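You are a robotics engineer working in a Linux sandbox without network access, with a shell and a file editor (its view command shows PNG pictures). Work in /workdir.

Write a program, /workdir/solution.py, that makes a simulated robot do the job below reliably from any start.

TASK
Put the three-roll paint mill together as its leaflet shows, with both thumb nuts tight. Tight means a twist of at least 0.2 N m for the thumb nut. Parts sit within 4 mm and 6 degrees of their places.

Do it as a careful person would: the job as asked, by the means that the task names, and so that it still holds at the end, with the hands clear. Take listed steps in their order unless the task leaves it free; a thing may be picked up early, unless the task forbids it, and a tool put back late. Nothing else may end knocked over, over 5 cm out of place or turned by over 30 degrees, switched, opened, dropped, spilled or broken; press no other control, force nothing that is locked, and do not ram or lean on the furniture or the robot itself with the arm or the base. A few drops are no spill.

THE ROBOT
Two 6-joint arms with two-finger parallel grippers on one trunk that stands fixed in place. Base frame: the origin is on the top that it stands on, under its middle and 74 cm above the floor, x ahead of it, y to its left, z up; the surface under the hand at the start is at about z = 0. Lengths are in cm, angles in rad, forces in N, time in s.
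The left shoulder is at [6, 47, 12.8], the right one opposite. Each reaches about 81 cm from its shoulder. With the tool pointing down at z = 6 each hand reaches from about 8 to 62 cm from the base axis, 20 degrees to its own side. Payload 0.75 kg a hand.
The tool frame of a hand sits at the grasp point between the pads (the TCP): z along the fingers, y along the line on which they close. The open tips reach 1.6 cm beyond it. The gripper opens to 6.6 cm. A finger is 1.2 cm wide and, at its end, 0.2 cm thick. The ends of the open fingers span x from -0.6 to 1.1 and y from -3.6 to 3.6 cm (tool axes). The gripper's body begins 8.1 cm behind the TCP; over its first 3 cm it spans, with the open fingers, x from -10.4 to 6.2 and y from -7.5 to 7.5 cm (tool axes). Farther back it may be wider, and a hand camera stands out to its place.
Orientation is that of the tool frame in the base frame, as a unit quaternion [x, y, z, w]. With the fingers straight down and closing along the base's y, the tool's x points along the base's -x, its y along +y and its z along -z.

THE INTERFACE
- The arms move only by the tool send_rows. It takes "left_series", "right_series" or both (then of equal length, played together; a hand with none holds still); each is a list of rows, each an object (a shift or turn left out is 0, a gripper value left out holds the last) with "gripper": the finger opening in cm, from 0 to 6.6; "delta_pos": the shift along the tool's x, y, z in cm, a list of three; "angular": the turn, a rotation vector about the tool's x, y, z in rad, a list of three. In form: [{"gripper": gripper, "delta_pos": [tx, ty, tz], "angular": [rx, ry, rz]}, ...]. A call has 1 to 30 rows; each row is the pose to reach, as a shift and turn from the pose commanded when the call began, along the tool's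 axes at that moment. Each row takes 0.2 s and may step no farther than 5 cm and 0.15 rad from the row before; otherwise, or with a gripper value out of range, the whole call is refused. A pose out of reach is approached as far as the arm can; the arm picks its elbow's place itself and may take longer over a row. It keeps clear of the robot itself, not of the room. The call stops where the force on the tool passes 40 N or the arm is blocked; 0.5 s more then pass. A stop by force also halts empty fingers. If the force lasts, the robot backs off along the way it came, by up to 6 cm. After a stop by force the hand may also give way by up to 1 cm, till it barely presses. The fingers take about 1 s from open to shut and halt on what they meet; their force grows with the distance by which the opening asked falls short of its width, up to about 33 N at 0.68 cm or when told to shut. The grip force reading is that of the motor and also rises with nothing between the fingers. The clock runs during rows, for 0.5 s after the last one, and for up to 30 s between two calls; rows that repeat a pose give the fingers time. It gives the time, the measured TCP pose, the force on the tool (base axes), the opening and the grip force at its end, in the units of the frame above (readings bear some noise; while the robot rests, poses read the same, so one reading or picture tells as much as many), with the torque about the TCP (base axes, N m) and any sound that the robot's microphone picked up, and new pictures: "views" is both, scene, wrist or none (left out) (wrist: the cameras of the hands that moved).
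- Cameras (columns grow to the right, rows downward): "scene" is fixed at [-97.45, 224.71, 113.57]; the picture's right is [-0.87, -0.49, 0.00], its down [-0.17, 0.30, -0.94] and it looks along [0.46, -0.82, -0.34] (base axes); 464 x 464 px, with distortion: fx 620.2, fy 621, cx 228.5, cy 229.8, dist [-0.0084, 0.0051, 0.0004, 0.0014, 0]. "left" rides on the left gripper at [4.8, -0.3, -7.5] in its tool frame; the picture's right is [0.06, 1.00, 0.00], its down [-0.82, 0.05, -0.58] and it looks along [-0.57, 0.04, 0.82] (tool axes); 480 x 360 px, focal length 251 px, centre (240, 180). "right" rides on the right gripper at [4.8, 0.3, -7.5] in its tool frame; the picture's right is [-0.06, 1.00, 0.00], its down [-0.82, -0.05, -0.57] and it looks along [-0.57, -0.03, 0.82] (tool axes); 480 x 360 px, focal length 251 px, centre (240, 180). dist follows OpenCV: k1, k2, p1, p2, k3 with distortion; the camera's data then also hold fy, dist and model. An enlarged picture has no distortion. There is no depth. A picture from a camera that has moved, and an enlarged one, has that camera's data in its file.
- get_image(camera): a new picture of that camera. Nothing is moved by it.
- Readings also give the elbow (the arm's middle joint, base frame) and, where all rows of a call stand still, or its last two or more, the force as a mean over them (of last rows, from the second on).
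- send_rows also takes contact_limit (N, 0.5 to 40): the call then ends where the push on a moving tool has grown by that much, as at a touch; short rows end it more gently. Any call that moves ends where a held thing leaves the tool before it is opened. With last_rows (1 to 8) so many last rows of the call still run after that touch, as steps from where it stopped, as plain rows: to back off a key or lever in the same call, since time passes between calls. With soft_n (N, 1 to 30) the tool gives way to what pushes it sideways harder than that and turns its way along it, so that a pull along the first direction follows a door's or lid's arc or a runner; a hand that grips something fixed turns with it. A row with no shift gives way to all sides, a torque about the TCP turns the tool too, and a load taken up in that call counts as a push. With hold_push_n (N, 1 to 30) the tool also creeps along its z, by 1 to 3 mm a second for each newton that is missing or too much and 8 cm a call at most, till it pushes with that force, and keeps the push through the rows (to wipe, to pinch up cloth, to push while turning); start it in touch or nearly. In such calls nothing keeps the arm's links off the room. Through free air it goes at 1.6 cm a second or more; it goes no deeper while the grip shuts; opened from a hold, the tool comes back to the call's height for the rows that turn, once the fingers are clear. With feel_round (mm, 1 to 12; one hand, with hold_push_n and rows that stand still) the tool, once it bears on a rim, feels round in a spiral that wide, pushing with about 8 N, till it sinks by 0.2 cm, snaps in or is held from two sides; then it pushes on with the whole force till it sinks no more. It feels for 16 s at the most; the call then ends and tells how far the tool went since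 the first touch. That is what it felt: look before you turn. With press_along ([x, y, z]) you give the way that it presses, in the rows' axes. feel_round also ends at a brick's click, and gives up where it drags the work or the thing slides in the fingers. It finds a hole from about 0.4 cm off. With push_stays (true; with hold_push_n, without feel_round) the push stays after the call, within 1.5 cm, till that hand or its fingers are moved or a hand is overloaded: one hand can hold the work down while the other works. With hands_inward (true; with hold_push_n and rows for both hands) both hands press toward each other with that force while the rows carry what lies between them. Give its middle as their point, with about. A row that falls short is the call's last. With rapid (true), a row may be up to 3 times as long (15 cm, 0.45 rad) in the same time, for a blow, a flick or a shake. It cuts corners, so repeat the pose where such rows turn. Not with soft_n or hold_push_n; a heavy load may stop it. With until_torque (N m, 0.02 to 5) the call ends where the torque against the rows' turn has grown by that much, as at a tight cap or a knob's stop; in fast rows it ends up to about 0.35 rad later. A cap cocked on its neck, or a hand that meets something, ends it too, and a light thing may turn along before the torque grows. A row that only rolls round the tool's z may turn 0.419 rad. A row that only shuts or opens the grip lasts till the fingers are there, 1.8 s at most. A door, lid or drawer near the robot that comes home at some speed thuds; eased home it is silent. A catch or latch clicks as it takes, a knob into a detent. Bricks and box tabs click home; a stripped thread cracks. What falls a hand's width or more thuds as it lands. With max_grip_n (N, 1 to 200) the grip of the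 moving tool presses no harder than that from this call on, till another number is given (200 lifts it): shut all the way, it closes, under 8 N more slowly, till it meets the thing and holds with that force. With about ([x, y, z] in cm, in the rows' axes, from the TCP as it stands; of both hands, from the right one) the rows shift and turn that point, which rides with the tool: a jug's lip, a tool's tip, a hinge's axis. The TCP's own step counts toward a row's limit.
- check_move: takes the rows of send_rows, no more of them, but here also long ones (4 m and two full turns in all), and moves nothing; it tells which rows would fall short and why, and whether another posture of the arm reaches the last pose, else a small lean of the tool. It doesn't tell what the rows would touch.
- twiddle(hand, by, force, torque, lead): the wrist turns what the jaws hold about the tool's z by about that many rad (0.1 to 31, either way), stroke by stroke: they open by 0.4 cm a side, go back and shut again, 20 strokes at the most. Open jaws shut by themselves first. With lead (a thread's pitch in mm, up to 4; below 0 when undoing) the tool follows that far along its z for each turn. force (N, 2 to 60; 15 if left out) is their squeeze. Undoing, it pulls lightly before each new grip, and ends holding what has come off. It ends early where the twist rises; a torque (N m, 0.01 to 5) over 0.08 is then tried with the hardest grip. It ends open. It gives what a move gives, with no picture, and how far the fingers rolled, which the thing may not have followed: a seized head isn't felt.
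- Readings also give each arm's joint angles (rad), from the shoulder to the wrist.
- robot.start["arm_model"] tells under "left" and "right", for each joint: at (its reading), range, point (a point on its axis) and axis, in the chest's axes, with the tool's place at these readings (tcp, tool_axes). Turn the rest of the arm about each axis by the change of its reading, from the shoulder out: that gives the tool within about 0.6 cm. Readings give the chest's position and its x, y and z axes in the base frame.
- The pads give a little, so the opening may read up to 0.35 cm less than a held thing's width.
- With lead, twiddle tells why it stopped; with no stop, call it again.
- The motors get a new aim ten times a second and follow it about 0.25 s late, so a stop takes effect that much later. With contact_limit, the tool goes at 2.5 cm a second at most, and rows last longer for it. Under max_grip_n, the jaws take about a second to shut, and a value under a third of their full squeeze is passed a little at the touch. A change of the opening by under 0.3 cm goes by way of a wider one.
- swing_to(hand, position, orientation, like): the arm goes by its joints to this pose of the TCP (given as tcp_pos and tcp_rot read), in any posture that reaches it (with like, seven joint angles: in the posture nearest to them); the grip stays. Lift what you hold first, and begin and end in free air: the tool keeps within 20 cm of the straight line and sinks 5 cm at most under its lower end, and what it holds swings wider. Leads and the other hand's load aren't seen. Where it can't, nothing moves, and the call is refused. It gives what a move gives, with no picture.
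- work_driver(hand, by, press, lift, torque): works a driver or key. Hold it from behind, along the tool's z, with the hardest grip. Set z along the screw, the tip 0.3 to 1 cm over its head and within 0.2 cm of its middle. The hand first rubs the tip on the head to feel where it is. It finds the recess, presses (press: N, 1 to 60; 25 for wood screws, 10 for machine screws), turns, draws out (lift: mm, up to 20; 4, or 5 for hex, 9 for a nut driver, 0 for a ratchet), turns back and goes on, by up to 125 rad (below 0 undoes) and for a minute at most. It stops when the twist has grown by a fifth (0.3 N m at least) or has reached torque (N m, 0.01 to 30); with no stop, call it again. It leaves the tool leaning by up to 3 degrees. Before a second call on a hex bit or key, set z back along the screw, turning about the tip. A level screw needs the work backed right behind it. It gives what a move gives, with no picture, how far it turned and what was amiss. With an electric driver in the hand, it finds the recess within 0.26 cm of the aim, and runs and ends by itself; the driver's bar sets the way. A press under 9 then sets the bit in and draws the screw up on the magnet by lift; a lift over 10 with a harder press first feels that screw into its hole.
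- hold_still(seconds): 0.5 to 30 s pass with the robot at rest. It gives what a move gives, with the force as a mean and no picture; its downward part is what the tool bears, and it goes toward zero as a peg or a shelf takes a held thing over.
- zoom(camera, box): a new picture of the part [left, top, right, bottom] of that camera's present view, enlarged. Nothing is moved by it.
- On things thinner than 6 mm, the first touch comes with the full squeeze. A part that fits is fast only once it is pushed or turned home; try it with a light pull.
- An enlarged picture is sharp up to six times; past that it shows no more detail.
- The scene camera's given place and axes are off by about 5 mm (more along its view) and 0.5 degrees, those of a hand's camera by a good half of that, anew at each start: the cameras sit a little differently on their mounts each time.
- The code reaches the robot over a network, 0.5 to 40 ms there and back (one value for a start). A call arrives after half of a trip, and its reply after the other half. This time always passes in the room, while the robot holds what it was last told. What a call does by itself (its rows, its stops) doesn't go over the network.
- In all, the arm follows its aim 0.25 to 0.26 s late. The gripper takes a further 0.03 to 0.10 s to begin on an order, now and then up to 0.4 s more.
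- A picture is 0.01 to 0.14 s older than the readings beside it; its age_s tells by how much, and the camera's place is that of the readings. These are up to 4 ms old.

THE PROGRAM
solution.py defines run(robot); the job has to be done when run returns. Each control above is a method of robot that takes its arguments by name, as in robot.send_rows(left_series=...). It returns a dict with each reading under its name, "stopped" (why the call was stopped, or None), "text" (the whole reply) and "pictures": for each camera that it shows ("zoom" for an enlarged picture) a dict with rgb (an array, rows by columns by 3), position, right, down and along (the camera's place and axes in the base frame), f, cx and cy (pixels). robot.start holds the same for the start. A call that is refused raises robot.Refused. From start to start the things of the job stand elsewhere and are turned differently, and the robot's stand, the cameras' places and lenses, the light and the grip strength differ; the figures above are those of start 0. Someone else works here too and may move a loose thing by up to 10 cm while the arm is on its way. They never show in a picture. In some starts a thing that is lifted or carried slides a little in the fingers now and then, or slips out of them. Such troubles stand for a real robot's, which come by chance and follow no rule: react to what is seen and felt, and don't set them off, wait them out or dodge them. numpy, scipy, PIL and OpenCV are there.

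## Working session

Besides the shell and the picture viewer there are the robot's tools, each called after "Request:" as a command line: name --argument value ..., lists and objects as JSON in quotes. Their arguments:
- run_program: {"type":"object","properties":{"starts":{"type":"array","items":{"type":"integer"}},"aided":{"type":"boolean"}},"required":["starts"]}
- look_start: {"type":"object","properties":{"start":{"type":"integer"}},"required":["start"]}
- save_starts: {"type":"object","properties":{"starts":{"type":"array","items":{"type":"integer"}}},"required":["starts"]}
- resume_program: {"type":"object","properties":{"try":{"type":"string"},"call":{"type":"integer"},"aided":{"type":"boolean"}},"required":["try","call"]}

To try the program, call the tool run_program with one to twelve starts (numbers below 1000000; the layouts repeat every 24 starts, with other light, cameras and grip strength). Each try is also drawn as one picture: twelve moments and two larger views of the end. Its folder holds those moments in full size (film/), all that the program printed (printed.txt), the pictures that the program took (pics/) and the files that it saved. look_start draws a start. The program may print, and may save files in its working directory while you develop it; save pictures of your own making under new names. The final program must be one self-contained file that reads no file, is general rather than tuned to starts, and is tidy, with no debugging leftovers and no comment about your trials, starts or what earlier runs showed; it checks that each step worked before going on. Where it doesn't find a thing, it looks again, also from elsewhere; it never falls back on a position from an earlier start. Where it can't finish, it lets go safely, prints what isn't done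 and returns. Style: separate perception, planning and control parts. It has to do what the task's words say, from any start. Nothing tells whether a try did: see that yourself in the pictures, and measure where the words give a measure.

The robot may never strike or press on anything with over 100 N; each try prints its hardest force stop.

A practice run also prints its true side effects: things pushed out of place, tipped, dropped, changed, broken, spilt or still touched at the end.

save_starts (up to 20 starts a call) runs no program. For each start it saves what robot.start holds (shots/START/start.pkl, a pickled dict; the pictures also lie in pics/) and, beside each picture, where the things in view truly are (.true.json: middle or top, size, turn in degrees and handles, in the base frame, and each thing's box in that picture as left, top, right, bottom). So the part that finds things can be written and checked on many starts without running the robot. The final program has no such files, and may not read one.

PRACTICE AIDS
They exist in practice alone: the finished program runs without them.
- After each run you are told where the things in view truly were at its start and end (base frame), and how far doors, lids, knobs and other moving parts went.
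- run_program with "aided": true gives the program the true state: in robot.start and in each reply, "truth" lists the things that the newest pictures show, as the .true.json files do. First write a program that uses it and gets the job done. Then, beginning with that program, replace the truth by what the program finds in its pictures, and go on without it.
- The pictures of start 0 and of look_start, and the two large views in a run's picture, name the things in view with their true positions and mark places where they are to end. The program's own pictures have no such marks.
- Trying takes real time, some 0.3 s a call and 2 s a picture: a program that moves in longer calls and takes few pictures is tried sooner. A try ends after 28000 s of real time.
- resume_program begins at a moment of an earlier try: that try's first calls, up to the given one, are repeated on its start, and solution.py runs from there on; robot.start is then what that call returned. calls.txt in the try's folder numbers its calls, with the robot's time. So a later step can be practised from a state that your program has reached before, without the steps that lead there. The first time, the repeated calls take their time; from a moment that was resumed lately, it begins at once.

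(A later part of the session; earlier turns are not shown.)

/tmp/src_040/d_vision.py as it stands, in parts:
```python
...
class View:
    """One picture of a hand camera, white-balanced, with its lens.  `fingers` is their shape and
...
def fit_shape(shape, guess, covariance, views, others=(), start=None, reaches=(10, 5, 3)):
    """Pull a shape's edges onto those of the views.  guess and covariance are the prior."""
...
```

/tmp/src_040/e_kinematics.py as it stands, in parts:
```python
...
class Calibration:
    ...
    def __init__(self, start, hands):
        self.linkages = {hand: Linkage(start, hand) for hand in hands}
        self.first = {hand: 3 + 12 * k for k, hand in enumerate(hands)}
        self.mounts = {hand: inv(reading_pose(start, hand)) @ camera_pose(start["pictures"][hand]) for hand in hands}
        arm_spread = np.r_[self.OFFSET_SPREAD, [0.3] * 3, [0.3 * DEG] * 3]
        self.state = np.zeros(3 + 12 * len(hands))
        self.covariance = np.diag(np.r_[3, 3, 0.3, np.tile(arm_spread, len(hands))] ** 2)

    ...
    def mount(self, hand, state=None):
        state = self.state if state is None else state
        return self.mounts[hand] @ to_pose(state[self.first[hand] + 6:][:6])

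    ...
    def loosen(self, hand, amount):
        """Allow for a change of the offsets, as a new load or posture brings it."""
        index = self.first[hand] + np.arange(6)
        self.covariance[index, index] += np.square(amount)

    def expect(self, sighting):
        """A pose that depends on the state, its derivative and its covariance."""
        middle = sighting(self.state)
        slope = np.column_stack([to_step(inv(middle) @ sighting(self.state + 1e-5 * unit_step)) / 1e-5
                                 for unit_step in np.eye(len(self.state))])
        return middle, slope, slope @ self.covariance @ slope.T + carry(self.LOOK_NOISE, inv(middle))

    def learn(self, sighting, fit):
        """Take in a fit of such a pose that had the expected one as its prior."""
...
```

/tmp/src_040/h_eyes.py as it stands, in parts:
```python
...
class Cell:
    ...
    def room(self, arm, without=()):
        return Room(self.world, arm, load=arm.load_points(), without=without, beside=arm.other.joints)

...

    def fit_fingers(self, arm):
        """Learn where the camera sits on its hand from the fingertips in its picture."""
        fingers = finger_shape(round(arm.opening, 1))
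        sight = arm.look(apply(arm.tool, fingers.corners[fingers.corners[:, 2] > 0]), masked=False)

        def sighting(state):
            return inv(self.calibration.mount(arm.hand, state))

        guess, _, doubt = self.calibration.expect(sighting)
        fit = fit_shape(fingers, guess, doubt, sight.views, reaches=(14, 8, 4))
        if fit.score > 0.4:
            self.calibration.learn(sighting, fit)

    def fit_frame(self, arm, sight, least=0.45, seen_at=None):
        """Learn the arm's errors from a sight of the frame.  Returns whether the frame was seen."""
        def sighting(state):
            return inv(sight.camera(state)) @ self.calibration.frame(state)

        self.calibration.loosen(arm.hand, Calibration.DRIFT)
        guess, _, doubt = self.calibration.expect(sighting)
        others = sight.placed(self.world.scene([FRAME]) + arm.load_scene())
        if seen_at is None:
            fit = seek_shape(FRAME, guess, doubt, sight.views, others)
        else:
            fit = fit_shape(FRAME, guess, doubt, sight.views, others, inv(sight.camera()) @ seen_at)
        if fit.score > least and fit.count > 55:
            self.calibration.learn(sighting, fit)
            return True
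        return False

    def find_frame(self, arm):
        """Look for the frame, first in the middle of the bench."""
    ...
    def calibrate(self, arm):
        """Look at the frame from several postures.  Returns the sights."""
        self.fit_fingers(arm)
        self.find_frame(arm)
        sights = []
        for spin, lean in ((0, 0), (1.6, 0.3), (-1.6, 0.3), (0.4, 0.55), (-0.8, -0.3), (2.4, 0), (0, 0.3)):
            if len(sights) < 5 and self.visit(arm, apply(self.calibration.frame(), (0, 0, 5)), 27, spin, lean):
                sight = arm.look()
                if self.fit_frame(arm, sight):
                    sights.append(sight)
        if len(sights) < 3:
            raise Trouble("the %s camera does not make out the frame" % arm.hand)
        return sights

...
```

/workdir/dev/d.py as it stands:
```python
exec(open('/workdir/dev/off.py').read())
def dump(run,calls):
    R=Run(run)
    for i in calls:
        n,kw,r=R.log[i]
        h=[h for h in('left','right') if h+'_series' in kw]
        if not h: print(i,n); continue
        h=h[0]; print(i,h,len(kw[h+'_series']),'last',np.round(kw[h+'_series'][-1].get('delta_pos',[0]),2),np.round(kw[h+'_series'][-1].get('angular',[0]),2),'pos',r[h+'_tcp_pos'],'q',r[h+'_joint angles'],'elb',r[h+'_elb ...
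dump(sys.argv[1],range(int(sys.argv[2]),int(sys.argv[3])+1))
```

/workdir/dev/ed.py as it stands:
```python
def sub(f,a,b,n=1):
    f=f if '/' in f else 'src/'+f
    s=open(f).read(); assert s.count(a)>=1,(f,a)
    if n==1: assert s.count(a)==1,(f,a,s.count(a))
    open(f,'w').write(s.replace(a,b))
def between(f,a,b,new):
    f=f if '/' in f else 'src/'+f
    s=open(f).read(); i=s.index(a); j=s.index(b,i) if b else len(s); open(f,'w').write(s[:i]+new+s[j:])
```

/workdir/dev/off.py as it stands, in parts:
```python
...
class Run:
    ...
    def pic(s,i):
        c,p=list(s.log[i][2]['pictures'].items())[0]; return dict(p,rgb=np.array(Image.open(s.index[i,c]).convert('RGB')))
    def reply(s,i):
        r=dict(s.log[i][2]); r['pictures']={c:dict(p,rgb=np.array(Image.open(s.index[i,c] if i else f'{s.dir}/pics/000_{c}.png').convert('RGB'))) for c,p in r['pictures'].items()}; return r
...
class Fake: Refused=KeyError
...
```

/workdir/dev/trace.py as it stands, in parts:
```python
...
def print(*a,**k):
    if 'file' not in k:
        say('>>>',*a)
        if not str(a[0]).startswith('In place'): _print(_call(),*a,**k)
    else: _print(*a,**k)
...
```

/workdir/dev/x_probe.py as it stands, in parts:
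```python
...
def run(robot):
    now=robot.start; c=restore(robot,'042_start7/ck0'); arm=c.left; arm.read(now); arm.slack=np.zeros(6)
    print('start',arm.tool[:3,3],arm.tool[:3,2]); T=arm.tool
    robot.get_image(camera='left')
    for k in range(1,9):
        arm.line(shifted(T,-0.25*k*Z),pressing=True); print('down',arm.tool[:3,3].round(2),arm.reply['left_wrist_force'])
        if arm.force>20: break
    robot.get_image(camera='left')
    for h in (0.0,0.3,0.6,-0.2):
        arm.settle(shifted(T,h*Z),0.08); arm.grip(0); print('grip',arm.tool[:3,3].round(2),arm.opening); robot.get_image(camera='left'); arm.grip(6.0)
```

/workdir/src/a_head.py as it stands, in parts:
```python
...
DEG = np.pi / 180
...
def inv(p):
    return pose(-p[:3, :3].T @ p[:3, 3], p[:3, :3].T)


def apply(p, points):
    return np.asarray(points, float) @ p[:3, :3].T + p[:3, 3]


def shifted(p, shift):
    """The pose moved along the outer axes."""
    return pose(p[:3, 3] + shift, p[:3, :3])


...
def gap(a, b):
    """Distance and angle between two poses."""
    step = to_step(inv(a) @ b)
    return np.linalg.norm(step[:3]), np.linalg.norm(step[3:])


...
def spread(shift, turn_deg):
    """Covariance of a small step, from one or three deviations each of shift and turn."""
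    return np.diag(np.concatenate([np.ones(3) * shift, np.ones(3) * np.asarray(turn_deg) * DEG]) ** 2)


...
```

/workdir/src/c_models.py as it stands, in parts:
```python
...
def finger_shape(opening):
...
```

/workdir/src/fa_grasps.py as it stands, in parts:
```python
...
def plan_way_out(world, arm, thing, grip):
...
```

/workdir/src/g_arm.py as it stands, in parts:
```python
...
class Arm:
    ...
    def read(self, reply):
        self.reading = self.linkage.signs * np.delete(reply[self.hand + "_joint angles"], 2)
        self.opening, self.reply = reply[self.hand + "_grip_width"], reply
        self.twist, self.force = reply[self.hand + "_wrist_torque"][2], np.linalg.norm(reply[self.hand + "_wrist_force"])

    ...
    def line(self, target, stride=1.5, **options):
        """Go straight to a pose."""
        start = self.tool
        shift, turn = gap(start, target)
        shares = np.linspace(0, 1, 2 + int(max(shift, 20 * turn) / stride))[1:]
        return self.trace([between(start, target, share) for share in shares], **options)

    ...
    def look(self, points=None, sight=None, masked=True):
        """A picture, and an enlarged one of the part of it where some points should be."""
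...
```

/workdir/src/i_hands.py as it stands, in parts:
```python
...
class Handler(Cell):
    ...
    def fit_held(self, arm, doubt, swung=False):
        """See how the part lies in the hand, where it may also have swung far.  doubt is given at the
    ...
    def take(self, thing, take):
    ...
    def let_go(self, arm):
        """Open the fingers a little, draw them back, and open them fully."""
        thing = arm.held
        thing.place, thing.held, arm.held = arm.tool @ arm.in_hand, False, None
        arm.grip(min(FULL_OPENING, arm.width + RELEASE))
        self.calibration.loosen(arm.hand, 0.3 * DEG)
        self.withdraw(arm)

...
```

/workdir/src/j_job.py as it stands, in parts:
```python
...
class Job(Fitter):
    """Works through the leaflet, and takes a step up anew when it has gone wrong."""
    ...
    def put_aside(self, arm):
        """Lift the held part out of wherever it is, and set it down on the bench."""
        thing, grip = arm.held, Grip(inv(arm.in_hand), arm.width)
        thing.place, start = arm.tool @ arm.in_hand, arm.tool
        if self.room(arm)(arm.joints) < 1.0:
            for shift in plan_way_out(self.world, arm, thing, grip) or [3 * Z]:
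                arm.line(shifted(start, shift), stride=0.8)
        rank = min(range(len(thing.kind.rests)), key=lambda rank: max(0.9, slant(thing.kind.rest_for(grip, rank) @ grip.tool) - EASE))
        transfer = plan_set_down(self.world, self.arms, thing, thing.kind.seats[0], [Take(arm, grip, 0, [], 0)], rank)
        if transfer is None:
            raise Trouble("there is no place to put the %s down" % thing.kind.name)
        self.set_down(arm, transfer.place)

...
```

View /tmp/m0.png

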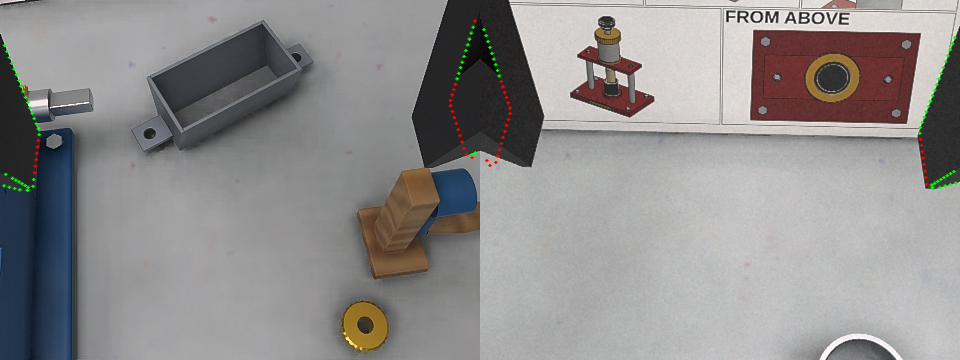

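```bash
cd /workdir; sed -n '/^class Edges/,$p' src/d_vision.py
```

```text
class Edges:
    """The edges of a shape that a view should show, and the materials on their two sides."""

    def __init__(self, shape, place, view, others=(), spacing=4.0):
        rows = shape.edges(inv(place)[:3, 3])
        seen = apply(place, rows[:, :3])
        pixels = view.project(seen)
        along = view.project(seen + EDGE_STEP * rows[:, 3:6] @ place[:3, :3].T) - pixels
        length = np.linalg.norm(along, axis=1)
        usable = (seen[:, 2] > 2) & view.holds(pixels)
        turn = np.floor(np.cumsum(np.where(usable, np.minimum(length / spacing, 1), 0)))
        index = np.flatnonzero(usable & (np.diff(turn, prepend=0) > 0))
        along = unit(along[index])
        pixels, normals, depth = pixels[index], np.column_stack([-along[:, 1], along[:, 0]]), seen[index, 2]

        rays = view.rays(pixels + np.array([-0.6, 0.6, -2.2, 2.2])[:, None, None] * normals).reshape(-1, 3)
        d, m, n = (a.reshape(4, len(index), *a.shape[1:]) for a in cast_scene([(shape, place), *others], rays))
        broad = (m[:2] == m[2:]).all(0)
        d, m, n = np.minimum(d[:2], 1e3), m[:2], n[:2]
        slack = 0.1 + 2.0 * np.sqrt(depth / view.f)
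        own = np.abs(d - depth) < slack
        in_sight = own.any(0) & (d.min(0) > depth - slack)
        crease = (n[0] * n[1]).sum(1) < 0.8
        step = np.abs(d[0] - d[1]) > slack + 0.1
        keep = in_sight & broad & ((m[0] != m[1]) | crease | step) & (m != GRANITE).any(0)
        self.view, self.index = view, index[keep]
        self.points, self.normals, self.trust = rows[self.index, :3], normals[keep], rows[self.index, 6]
        self.pixels, m, n = pixels[keep], m[:, keep], n[:, keep]

        # The changes of tint, light and roughness that are due from one side to the other.
        shade = BRIGHTNESS[m] + SHADING * (n @ view.up - 1) * (m != TABLE)
        self.tint_due, self.light_due = (np.nan_to_num(a[1] - a[0])[:, None] for a in (BLUENESS[m], shade))
        self.rough_due = ((m[1] == GRANITE) * 1.0 - (m[0] == GRANITE))[:, None]
        self.own_tint, self.open_side = BLUENESS[m][:, :, None], np.isin(m, (TABLE, HOLE))[:, :, None]
        self.taps = np.arange(-3, 4) if self.rough_due.any() else np.array([-3, 0, 3])
        self.tap_step = np.where(self.rough_due[:, 0] != 0, np.maximum(0.15 * view.f / depth[keep], 1.2), 0.5)

    def __len__(self):
        return len(self.points)

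    def sample(self, pixels):
        """Mean colour and its scatter along each edge's direction (axis 0), at some pixels for each."""
        along = self.tap_step[:, None, None] * self.normals[:, None, ::-1] * [1, -1]
        colours = np.stack([read_at(self.view.rgb, pixels + k * along) for k in self.taps])
        return np.dstack([colours.mean(0), 3 * colours[..., 1].std(0) * np.abs(self.rough_due)])

    def likeness(self, before, after):
        """How well the samples on the two sides of a line suit each edge, from 0 to 1."""
        tint, light = np.moveaxis(looks(np.stack([before, after])), -1, 0)
        rough = np.stack([side[..., 3] / (3 * side[..., 1] + 25) + 0.02 for side in (before, after)])
        astray = np.where(self.open_side, 0, np.maximum(np.abs(tint - self.own_tint) - 0.12, 0))
        tint, light = tint[1] - tint[0], light[1] - light[0]
        tinted = np.abs(self.tint_due) > 0.3
        by_tint = np.where(tinted, 2.2 * tint / np.where(tinted, self.tint_due, 1) - 0.2,
                           self.open_side.any(0) * (np.abs(tint) - 0.1) / 0.15)
        by_light = np.clip((np.abs(light) - 0.02) / 0.16, 0, 1) * np.where(
            light * np.sign(self.light_due) > 0, 1, np.clip(1.3 - 2 * np.abs(self.light_due), 0, 1))
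        by_rough = 1.3 - 2 * (rough[0] / rough[1]) ** self.rough_due
        smooth_outside = np.clip(1.7 - 12 * np.where(self.rough_due > 0, rough[0], rough[1]), 0, 1)
        other_cue = np.where(tinted, 0, np.maximum(by_light * smooth_outside, by_rough))
        return np.clip(np.maximum(by_tint, other_cue), 0, 1) * np.exp(-(astray ** 2).sum(0) / 0.3 ** 2)

    def search(self, reach, count=4):
        """The best few places along each edge's normal where the picture has such an edge."""
        steps = np.arange(-reach - 2, reach + 3)
        line = self.pixels[:, None] + steps[:, None] * self.normals[:, None]
        samples = self.sample(line)
        slope = np.linalg.norm(samples[:, 2:] - samples[:, :-2], axis=2)
        left, middle, right = slope[:, :-2], slope[:, 1:-1], slope[:, 2:]
        peak = (middle > left) & (middle >= right) & self.view.holds(line[:, 2:-2])
        quality = peak * self.likeness(samples[:, :-4], samples[:, 4:])
        quality *= 0.5 + 0.5 * middle / ((middle * (quality > 0.2)).max(1, keepdims=True) + 1e-6).clip(middle)
        offset = steps[2:-2] + 0.5 * (left - right) / np.minimum(left - 2 * middle + right, -1e-6)
        best = np.argsort(-quality, axis=1)[:, :count]
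        self.quality = np.take_along_axis(quality, best, 1)
        self.offsets = np.where(self.quality > 0, np.take_along_axis(offset, best, 1), 0)

    def slide(self, reach, stride=2):
        """The best shift of all edges together, within reach pixels."""
        steps = np.arange(-reach, reach + 1, stride)
        shifts = np.stack(np.meshgrid(steps, steps), -1).reshape(-1, 2)
        middle, half = self.pixels[:, None] + shifts, stride * self.normals[:, None]
        likeness = self.likeness(self.sample(middle - half), self.sample(middle + half))
        return shifts[(self.trust @ (likeness * self.view.holds(middle))).argmax()]

    def jacobian(self, place):
        """How far each edge moves along its normal for a small step of the shape."""
        seen = apply(place, self.points)
        pull = np.column_stack([self.normals, -(self.normals * seen[:, :2]).sum(1) / seen[:, 2]])
        pull = (pull * self.view.f / seen[:, 2:]) @ place[:3, :3]
        return np.hstack([pull, np.cross(self.points, pull)])


class Fit:
    """A shape's pose in the camera, its covariance, and the share of its edges that were found."""

    def __init__(self, place, covariance, score=0.0, count=0):
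        self.place, self.covariance, self.score, self.count = place, covariance, score, count


EDGE_NOISE = 2.0


def fit_shape(shape, guess, covariance, views, others=(), start=None, reaches=(10, 5, 3)):
    """Pull a shape's edges onto those of the views.  guess and covariance are the prior."""
    place, prior = (guess if start is None else start), np.linalg.inv(covariance)
    result = Fit(place, covariance)
    for reach in reaches:
        edges = [e for e in (Edges(shape, place, view, others) for view in views) if len(e)]
        if sum(map(len, edges)) < 8:
            return Fit(place, covariance)
        for e in edges:
            e.search(reach)
        jacobian = np.vstack([e.jacobian(place) for e in edges])
        offsets, quality = np.vstack([e.offsets for e in edges]), np.vstack([e.quality for e in edges])
        trust = np.concatenate([e.trust for e in edges])
        pull, step = prior @ to_step(inv(place) @ guess), np.zeros(6)
        for width in np.geomspace(0.6 * reach, max(0.6, 0.15 * reach), 8):
            vote = quality * np.exp(-0.5 * ((offsets - (jacobian @ step)[:, None]) / width) ** 2)
            total = vote.sum(1)
            weight = trust * total / (total + 0.15) / EDGE_NOISE ** 2
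            aim = (vote * offsets).sum(1) / (total + 1e-9)
            information = prior + jacobian.T @ (weight[:, None] * jacobian)
            step = np.linalg.solve(information, pull + jacobian.T @ (weight * aim))
        found = (np.minimum(2 * quality, 1) * np.exp(-0.5 * ((offsets - (jacobian @ step)[:, None]) / 1.2) ** 4)).max(1)
        place = place @ to_pose(step)
        result = Fit(place, np.linalg.inv(information), found @ trust / trust.sum(), trust.sum())
    return result


def seek_shape(shape, guess, covariance, views, others=()):
    """fit_shape for a guess that may be far off: it also tries sliding the edges over the first view."""
    view, centre = views[0], apply(guess, shape.centre)
    doubt = carry(covariance, pose(-shape.centre))
    reach = 2.5 * view.f / np.linalg.norm(centre) * np.sqrt(np.linalg.eigvalsh(doubt[:3, :3]).max())
    near = fit_shape(shape, guess, covariance, views, others, reaches=(7, 4, 3))
    edges = Edges(shape, guess, view, others if reach < 12 else (), spacing=6.0)
    if reach < 5 or len(edges) < 8:
        return near
    shift = edges.slide(2 * int(np.clip(reach / 2, 2, 18)))
    before, after = unit(view.rays(view.project(centre) + np.array([(0, 0), shift])))
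    far = fit_shape(shape, guess, covariance, views, others, pose(rotation=rot(np.cross(before, after))) @ guess, (8, 5, 3))
    return far if far.score > near.score + 0.02 else near


def white_balance(pictures):
    """Gains that make the bench grey, from one camera's pictures: it fills most of the pale parts
    of them that lie near the robot."""
    pale = [np.ones((1, 3))]
    for picture in pictures:
        view = View(picture)
        colours = cv2.blur(view.raw, (5, 5))[::4, ::4].reshape(-1, 3)
        ground = meet_level(camera_pose(picture), view.rays(view.grid(4)), 0).reshape(-1, 3)
        pale.append(colours[(colours.min(1) > 90) & (colours.max(1) < 245) & (colours.min(1) > 0.7 * colours.max(1))
                            & (np.abs(ground[:, 0] - 24) < 22) & (np.abs(ground[:, 1]) < 60)])
    pale = np.vstack(pale)
    return np.median(pale.mean(1, keepdims=True) / pale, axis=0)


def camera_pose(picture):
    u, _, vt = np.linalg.svd(np.column_stack([picture["right"], picture["down"], picture["along"]]))
    return pose(picture["position"], u @ vt)


def meet_level(camera, rays, height):
    """Where a camera's rays meet a level plane."""
    rays = rays @ camera[:3, :3].T
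    return camera[:3, 3] + rays * (height - camera[2, 3]) / np.minimum(rays[..., 2:], -1e-3)
```

```bash
cd /workdir; cat > /tmp/e.py <<'E'
exec(open('dev/ed.py').read())
between('h_eyes.py','    def fit_fingers(','    def fit_frame(','''    def fit_fingers(self, arm):
        """Learn where the camera sits on its hand from the fingertips in its picture.  Returns whether they were seen."""
        fingers = finger_shape(round(arm.opening, 1))
        sight = arm.look(apply(arm.tool, fingers.corners[fingers.corners[:, 2] > 0] * (1, 1.4, 1)), masked=False)

        def sighting(state):
            return inv(self.calibration.mount(arm.hand, state))

        guess, _, doubt = self.calibration.expect(sighting)
        fit = max((fit_shape(fingers, guess, doubt, sight.views, (), shifted(guess, shift), (14, 8, 4, 3))
                   for shift in itertools.product((0, -0.6, 0.6), repeat=3)), key=lambda fit: fit.score)
        if fit.score > 0.78:
            self.calibration.learn(sighting, fit)
        return fit.score > 0.78

''')
sub('h_eyes.py','''        self.fit_fingers(arm)
        self.find_frame(arm)
''','''        fingers_seen = self.fit_fingers(arm)
        self.find_frame(arm)
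''')
sub('h_eyes.py','''27, spin, lean):
                sight = arm.look()
''','''27, spin, lean):
                fingers_seen = fingers_seen or self.fit_fingers(arm)
                sight = arm.look()
''')
sub('e_kinematics.py','[0.3] * 3, [0.3 * DEG] * 3]','0.35, 0.35, 0.45, [0.3 * DEG] * 3]')
E
python3 /tmp/e.py; cat > /tmp/b.py <<'E'
exec(open('/workdir/dev/off.py').read())
seen=set(); ims=[]
for run in sorted(glob.glob('runs/0[34]*_start*'))[::-1]:
    s=run.split('start')[1]
    if s in seen or not os.path.exists(run+'/ck0.pkl'): continue
    seen.add(s)
    R=Run(run[5:]); robot=Fake(); robot.start=R.reply(0); c=Job(robot); out=[]
    for h in ('right','left'):
        i=[i for i,(n,kw,r) in enumerate(R.log) if n=='get_image' and kw['camera']==h][0]
        arm=getattr(c,h); F=finger_shape(round(arm.opening,1)); views=[View(R.pic(k),arm.gains,None) for k in (i,i+1)]
        sighting=lambda s: inv(c.calibration.mount(h,s)); guess,_,doubt=c.calibration.expect(sighting); tip=lambda m: apply(m,(0.4,0,1.6)); t=time.time()
        fs=[fit_shape(F,guess,doubt,views,(),shifted(guess,sh),(14,8,4,3)) for sh in itertools.product((0,-0.6,0.6),repeat=3)]
        fit=max(fs,key=lambda f:f.score); second=max([f.score for f in fs if np.linalg.norm(tip(f.place)-tip(fit.place))>0.15]+[0])
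        out.append('%s s%.2f (first %.2f, other %.2f) %s'%(h[0],fit.score,fs[0].score,second,(tip(fit.place)-tip(guess)).round(2)))
    print(s,*out,'%.1fs'%(time.time()-t))
E
python3 /tmp/b.py
```

```text
8 r s0.93 (first 0.93, other 0.65) [ 0.06 -0.05 -0.38] l s0.96 (first 0.96, other 0.65) [-0.25  0.19  0.01] 0.4s
7 r s0.97 (first 0.64, other 0.72) [0.07 0.17 0.9 ] l s0.97 (first 0.64, other 0.76) [-0.21  0.29  0.73] 0.5s
6 r s0.93 (first 0.93, other 0.64) [-0.22  0.15  0.11] l s0.94 (first 0.94, other 0.75) [0.1  0.09 0.21] 0.4s
11 r s0.96 (first 0.96, other 0.73) [-0.07  0.06 -0.  ] l s0.93 (first 0.93, other 0.63) [ 0.07 -0.15 -0.27] 0.5s
5 r s0.96 (first 0.28, other 0.62) [0.08 0.6  0.18] l s0.95 (first 0.95, other 0.61) [-0.07  0.38 -0.44] 0.5s
4 r s0.96 (first 0.96, other 0.65) [ 0.1   0.08 -0.17] l s0.95 (first 0.95, other 0.65) [ 0.06  0.34 -0.1 ] 0.5s
15 r s0.94 (first 0.94, other 0.69) [-0.31 -0.07  0.32] l s0.94 (first 0.94, other 0.74) [-0.12  0.34  0.01] 0.4s
10 r s0.95 (first 0.95, other 0.65) [-0.17  0.24  0.19] l s0.93 (first 0.92, other 0.63) [ 0.06  0.18 -0.1 ] 0.5s
9 r s0.95 (first 0.95, other 0.71) [ 0.15  0.11 -0.03] l s0.89 (first 0.89, other 0.68) [-0.09 -0.1  -0.31] 0.6s
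14 r s0.96 (first 0.63, other 0.72) [-0.21 -0.02  0.84] l s0.96 (first 0.96, other 0.73) [0.03 0.31 0.38] 0.4s
1 r s0.96 (first 0.95, other 0.59) [0.09 0.32 0.2 ] l s0.93 (first 0.92, other 0.61) [ 0.05  0.12 -0.01] 0.4s
0 r s0.95 (first 0.95, other 0.79) [0.19 0.06 0.06] l s0.94 (first 0.94, other 0.74) [ 0.03 -0.01 -0.39] 0.4s
3 r s0.97 (first 0.97, other 0.64) [-0.1   0.23 -0.07] l s0.93 (first 0.93, other 0.76) [ 0.04 -0.01  0.21] 0.4s
2 r s0.95 (first 0.94, other 0.54) [-0.38  0.24 -0.27] l s0.96 (first 0.96, other 0.75) [-0.17  0.4   0.18] 0.4s
16 r s0.96 (first 0.96, other 0.59) [0.14 0.16 0.07] l s0.95 (first 0.95, other 0.72) [ 0.08  0.41 -0.56] 0.4s
```

```bash
cd /workdir; cat > /tmp/e.py <<'E'
exec(open('dev/ed.py').read())
sub('h_eyes.py','''        fit = max((fit_shape(fingers, guess, doubt, sight.views, (), shifted(guess, shift), (14, 8, 4, 3))
                   for shift in itertools.product((0, -0.6, 0.6), repeat=3)), key=lambda fit: fit.score)
        if fit.score > 0.78:
            self.calibration.learn(sighting, fit)
        return fit.score > 0.78
''','''        shifts = 0.6 * np.array(list(itertools.product(range(-1, 2), range(-1, 2), range(-2, 3))))
        fit = max((fit_shape(fingers, guess, doubt, sight.views, (), shifted(guess, shift), (14, 8, 4, 3))
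                   for shift in shifts), key=lambda fit: fit.score)
        if fit.score < 0.82:
            return False
        self.calibration.learn(sighting, fit)
        return True
''')
sub('i_hands.py','''        start = arm.tool
        for shift in take.way_out:
            arm.line(shifted(start, shift), stride=0.8)
        self.calibration.loosen(arm.hand, 0.3 * DEG)
        self.fit_held(arm, spread((0.2, 0.07, 0.2), (1.5, 4, 1.5)), swung=True)
''','''        self.lift(arm, take.way_out)
        self.calibration.loosen(arm.hand, 0.3 * DEG)
        self.fit_held(arm, spread((0.2, 0.07, 0.2), (1.5, 4, 1.5)), swung=True)

    def lift(self, arm, shifts):
        """Draw the held part out by some shifts.  If it does not come, it is let go where it is."""
        start = arm.tool
        try:
            for shift in shifts:
                arm.line(shifted(start, shift), stride=0.8)
        except Trouble:
            if gap(arm.tool, start)[0] < 1.0:
                self.let_go(arm)
            raise
''')
sub('j_job.py','''        thing.place, start = arm.tool @ arm.in_hand, arm.tool
        if self.room(arm)(arm.joints) < 1.0:
            for shift in plan_way_out(self.world, arm, thing, grip) or [3 * Z]:
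                arm.line(shifted(start, shift), stride=0.8)
''','''        thing.place = arm.tool @ arm.in_hand
        if self.room(arm)(arm.joints) < 1.0:
            self.lift(arm, plan_way_out(self.world, arm, thing, grip) or [3 * Z])
''')
E
python3 /tmp/e.py; python3 dev/build.py rec trace; python3 -c "import solution"
```

```text
(no output)
```

Request:
run_program --starts '[7,12,13,14]' --aided true

```text
start 7: the program ran to its end; ended at 1284 s after 780 calls; force stops 0; side effects: none; picture: runs/044_start7/film.png
truly, at the start (base frame, cm): two-gear roll middle [34.9, 17.5, 3.4], turned -90.0 degrees; brass-gear roll middle [23.4, 11.0, 2.3], turned 153.0 degrees; black-gear roll middle [47.8, 16.2, 2.0], turned 87.0 degrees; bearing comb middle [18.6, -20.7, 1.9], turned 130.0 degrees; bearing comb middle [17.0, -36.1, 1.9], turned 72.0 degrees; steel hopper middle [44.2, -22.6, 2.0], turned 113.0 degrees; steel apron chute middle [46.5, -43.6, 0.9], turned 152.0 degrees; roll mill crank middle [33.4, -34.0, 5.1], turned 90.0 degrees; thumb nut middle [18.6, -3.3, 0.8], turned 15.0 degrees; thumb nut middle [28.9, -28.1, 0.8], turned 113.0 degrees; steel barrel middle [33.4, 40.5, 3.1], turned -90.0 degrees; leaflet middle [59.7, 53.0, 13.3], turned -90.0 degrees; piston middle [32.4, 32.5, 4.1], turned -90.0 degrees; brass screw cap middle [24.4, 41.0, 0.8], turned 90.0 degrees; tube socket middle [40.9, 72.0, 2.1], turned -90.0 degrees; brass nozzle middle [23.9, 69.2, 2.9], turned -90.0 degrees
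truly, at the end (base frame, cm): two-gear roll middle [33.4, -4.1, 7.3], turned -90.0 degrees; brass-gear roll middle [37.5, -4.6, 7.3], turned -90.0 degrees; black-gear roll middle [29.3, -3.5, 7.3], turned -90.0 degrees; bearing comb middle [33.4, 1.6, 9.8], turned -90.0 degrees; bearing comb middle [33.4, -9.6, 9.8], turned -90.0 degrees; steel hopper middle [35.6, -4.0, 11.5], turned -90.0 degrees; steel apron chute middle [23.4, -3.9, 4.9], turned -90.0 degrees; roll mill crank middle [41.4, -15.2, 5.1], turned 100.0 degrees; thumb nut middle [31.3, 1.6, 11.3], turned -134.0 degrees; steel barrel middle [33.4, 40.5, 3.1], turned -90.0 degrees; brass screw cap middle [24.4, 41.0, 0.8], turned 90.0 degrees; piston middle [32.4, 32.5, 4.1], turned -90.0 degrees; palm knob middle [23.9, 34.0, 1.2], turned 90.0 degrees; leaflet middle [59.7, 53.0, 13.3], turned -90.0 degrees; brass nozzle middle [23.9, 69.2, 2.9], turned -90.0 degrees; tube socket middle [40.9, 72.0, 2.1], turned -90.0 degrees
780 The mill is put together and both nuts are tight.
780 cpu 69

start 12: the program ran to its end; ended at 1376 s after 821 calls; force stops 0; side effects: none; picture: runs/044_start12/film.png
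truly, at the start (base frame, cm): two-gear roll middle [13.0, 19.0, 2.3], turned -30.0 degrees; brass-gear roll middle [22.5, 7.1, 2.3], turned -171.0 degrees; black-gear roll middle [41.9, 9.0, 2.0], turned 18.0 degrees; bearing comb middle [38.4, -43.8, 1.9], turned 3.0 degrees; bearing comb middle [15.3, -18.2, 1.9], turned -38.0 degrees; steel hopper middle [44.7, -19.3, 2.0], turned 13.0 degrees; steel apron chute middle [55.1, -33.5, 0.9], turned 15.0 degrees; roll mill crank middle [33.4, -34.0, 5.1], turned 90.0 degrees; thumb nut middle [29.7, -22.8, 0.8], turned 107.0 degrees; thumb nut middle [43.5, -31.5, 0.8], turned -157.0 degrees; piston middle [32.4, 32.5, 4.1], turned -90.0 degrees; leaflet middle [63.1, -2.0, 13.3], turned -91.0 degrees; palm knob middle [23.9, 34.0, 1.2], turned 90.0 degrees; steel barrel middle [33.4, 40.5, 3.1], turned -90.0 degrees
truly, at the end (base frame, cm): two-gear roll middle [33.4, -4.0, 7.3], turned -90.0 degrees; brass-gear roll middle [37.5, -4.7, 7.3], turned -90.0 degrees; black-gear roll middle [29.4, -3.3, 7.3], turned -90.0 degrees; bearing comb middle [33.4, -9.6, 9.8], turned -90.0 degrees; bearing comb middle [33.4, 1.6, 9.8], turned -90.0 degrees; steel hopper middle [35.6, -4.0, 11.5], turned -90.0 degrees; steel apron chute middle [23.4, -3.9, 4.9], turned -90.0 degrees; roll mill crank middle [41.4, -15.2, 5.1], turned 102.0 degrees; thumb nut middle [31.3, 1.6, 11.3], turned -15.0 degrees; thumb nut middle [31.3, -9.6, 11.3], turned 148.0 degrees; steel barrel middle [33.4, 40.5, 3.1], turned -90.0 degrees; brass screw cap middle [24.4, 41.0, 0.8], turned 90.0 degrees; piston middle [32.4, 32.5, 4.1], turned -90.0 degrees
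699 Trouble: the apron chute does not show where it was
821 The mill is put together and both nuts are tight.
821 cpu 72

start 13: the program ran to its end; ended at 1510 s after 895 calls; force stops 0; side effects: none; picture: runs/044_start13/film.png
truly, at the start (base frame, cm): two-gear roll middle [34.9, 17.5, 3.4], turned -90.0 degrees; brass-gear roll middle [21.5, 8.2, 2.3], turned -3.0 degrees; black-gear roll middle [47.1, 3.5, 2.0], turned 78.0 degrees; bearing comb middle [41.3, -24.9, 1.9], turned -22.0 degrees; bearing comb middle [25.3, -28.1, 1.9], turned 115.0 degrees; steel hopper middle [14.5, -14.8, 2.0], turned -34.0 degrees; steel apron chute middle [42.2, -41.8, 0.9], turned 23.0 degrees; roll mill crank middle [33.4, -34.0, 5.1], turned 90.0 degrees; thumb nut middle [49.4, -29.7, 0.8], turned -93.0 degrees; thumb nut middle [25.0, -40.6, 0.8], turned 67.0 degrees; steel barrel middle [33.4, 40.5, 3.1], turned -90.0 degrees; leaflet middle [59.8, 53.0, 13.3], turned -90.0 degrees; piston middle [32.4, 32.5, 4.1], turned -90.0 degrees; palm knob middle [23.9, 34.0, 1.2], turned 90.0 degrees; tube socket middle [40.9, 72.0, 2.1], turned -90.0 degrees; yoke middle [33.4, 72.8, 1.6], turned -90.0 degrees
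truly, at the end (base frame, cm): two-gear roll middle [33.4, -3.9, 7.3], turned -90.0 degrees; brass-gear roll middle [37.5, -4.7, 7.3], turned -90.0 degrees; black-gear roll middle [29.3, -3.5, 7.3], turned -90.0 degrees; bearing comb middle [33.3, 1.5, 9.8], turned -90.0 degrees; bearing comb middle [33.4, -9.6, 9.8], turned -90.0 degrees; steel hopper middle [35.6, -4.0, 11.5], turned 90.0 degrees; steel apron chute middle [23.4, -3.8, 4.9], turned -90.0 degrees; roll mill crank middle [41.4, -15.2, 5.1], turned 99.0 degrees; thumb nut middle [31.3, 1.6, 11.3], turned -145.0 degrees; thumb nut middle [31.3, -9.6, 11.3], turned -20.0 degrees; steel barrel middle [33.4, 40.5, 3.1], turned -90.0 degrees; piston middle [32.4, 32.5, 4.1], turned -90.0 degrees; palm knob middle [23.9, 34.0, 1.2], turned 90.0 degrees; leaflet middle [59.8, 53.0, 13.3], turned -90.0 degrees
150 Trouble: the fingers met something on their way to the brass-gear roll
895 The mill is put together and both nuts are tight.
895 cpu 77

start 14: the program ran to its end; ended at 1355 s after 850 calls; force stops 0; side effects: none; picture: runs/044_start14/film.png
truly, at the start (base frame, cm): two-gear roll middle [48.7, 13.1, 2.3], turned 86.0 degrees; brass-gear roll middle [18.2, 10.7, 2.3], turned -67.0 degrees; black-gear roll middle [33.4, 28.5, 2.0], turned -1.0 degrees; bearing comb middle [28.8, -26.3, 1.9], turned 59.0 degrees; bearing comb middle [42.6, -22.7, 1.9], turned -178.0 degrees; steel hopper middle [6.9, -24.9, 2.0], turned 117.0 degrees; steel apron chute middle [42.0, -39.5, 0.9], turned 150.0 degrees; roll mill crank middle [33.4, -34.0, 5.1], turned 90.0 degrees; thumb nut middle [48.3, -24.9, 0.8], turned 60.0 degrees; thumb nut middle [18.3, -15.1, 0.8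], turned -158.0 degrees; leaflet middle [63.8, 0.8, 13.3], turned -92.0 degrees; piston middle [32.4, 32.5, 4.1], turned -90.0 degrees; steel barrel middle [33.4, 40.5, 3.1], turned -90.0 degrees; brass screw cap middle [24.4, 41.0, 0.8], turned 90.0 degrees
truly, at the end (base frame, cm): two-gear roll middle [33.4, -4.2, 7.3], turned -90.0 degrees; brass-gear roll middle [37.5, -4.6, 7.3], turned -90.0 degrees; black-gear roll middle [29.3, -3.5, 7.3], turned -90.0 degrees; bearing comb middle [33.4, -9.6, 9.8], turned -90.0 degrees; bearing comb middle [33.4, 1.7, 9.8], turned -90.0 degrees; steel hopper middle [35.6, -4.0, 11.5], turned 89.0 degrees; steel apron chute middle [23.4, -3.9, 4.9], turned -90.0 degrees; roll mill crank middle [41.4, -15.3, 5.1], turned 102.0 degrees; thumb nut middle [31.3, -9.6, 11.3], turned -23.0 degrees; thumb nut middle [31.3, 1.6, 11.3], turned 28.0 degrees; steel barrel middle [33.4, 40.5, 3.1], turned -90.0 degrees; brass screw cap middle [24.4, 41.0, 0.8], turned 90.0 degrees; piston middle [31.8, 31.8, 4.1], turned -85.0 degrees; palm knob middle [23.9, 34.0, 1.2], turned 90.0 degrees; leaflet middle [59.8, 53.0, 13.3], turned -90.0 degrees
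219 Trouble: the fingers met something on their way to the black-gear roll
678 Trouble: stopped in row 12 (right hand): the held thing left the tool
850 The mill is put together and both nuts are tight.
850 cpu 75
```

```bash
cd /workdir && ls && ls dev src && wc -l src/*
```

```text
dev
pics
runs
shots
solution.py
src
start0
trace.txt
dev:
ba0.py
base.py
build.py
cal2.py
cal_finger.py
cal_frame.py
cal_kin0.py
cal_kin1.py
cal_parts.py
ck.sh
ckname.py
d.py
dls.py
e1.py
e2.py
ed.py
f.py
frameP.pkl
fric.py
kin0.pkl
lag.py
mont.py
obs.py
off.py
plan_all.py
rec.py
res.py
shapes0.py
stitch.py
surv.py
tools.py
trace.py
v.py
why.py
x1.py
x2.py
x3.py
x_drop.py
x_end.py
x_guard.py
x_play.py
x_probe.py
x_sing.py

src:
a_head.py
b_solids.py
c_models.py
c_parts.py
d_vision.py
da_search.py
e_kinematics.py
f_planning.py
fa_grasps.py
g_arm.py
h_eyes.py
i_hands.py
ia_nuts.py
j_job.py
   127 src/a_head.py
   160 src/b_solids.py
   122 src/c_models.py
   175 src/c_parts.py
   240 src/d_vision.py
   276 src/da_search.py
   106 src/e_kinematics.py
   179 src/f_planning.py
   227 src/fa_grasps.py
   140 src/g_arm.py
   168 src/h_eyes.py
   249 src/i_hands.py
    70 src/ia_nuts.py
   156 src/j_job.py
  2395 total
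```

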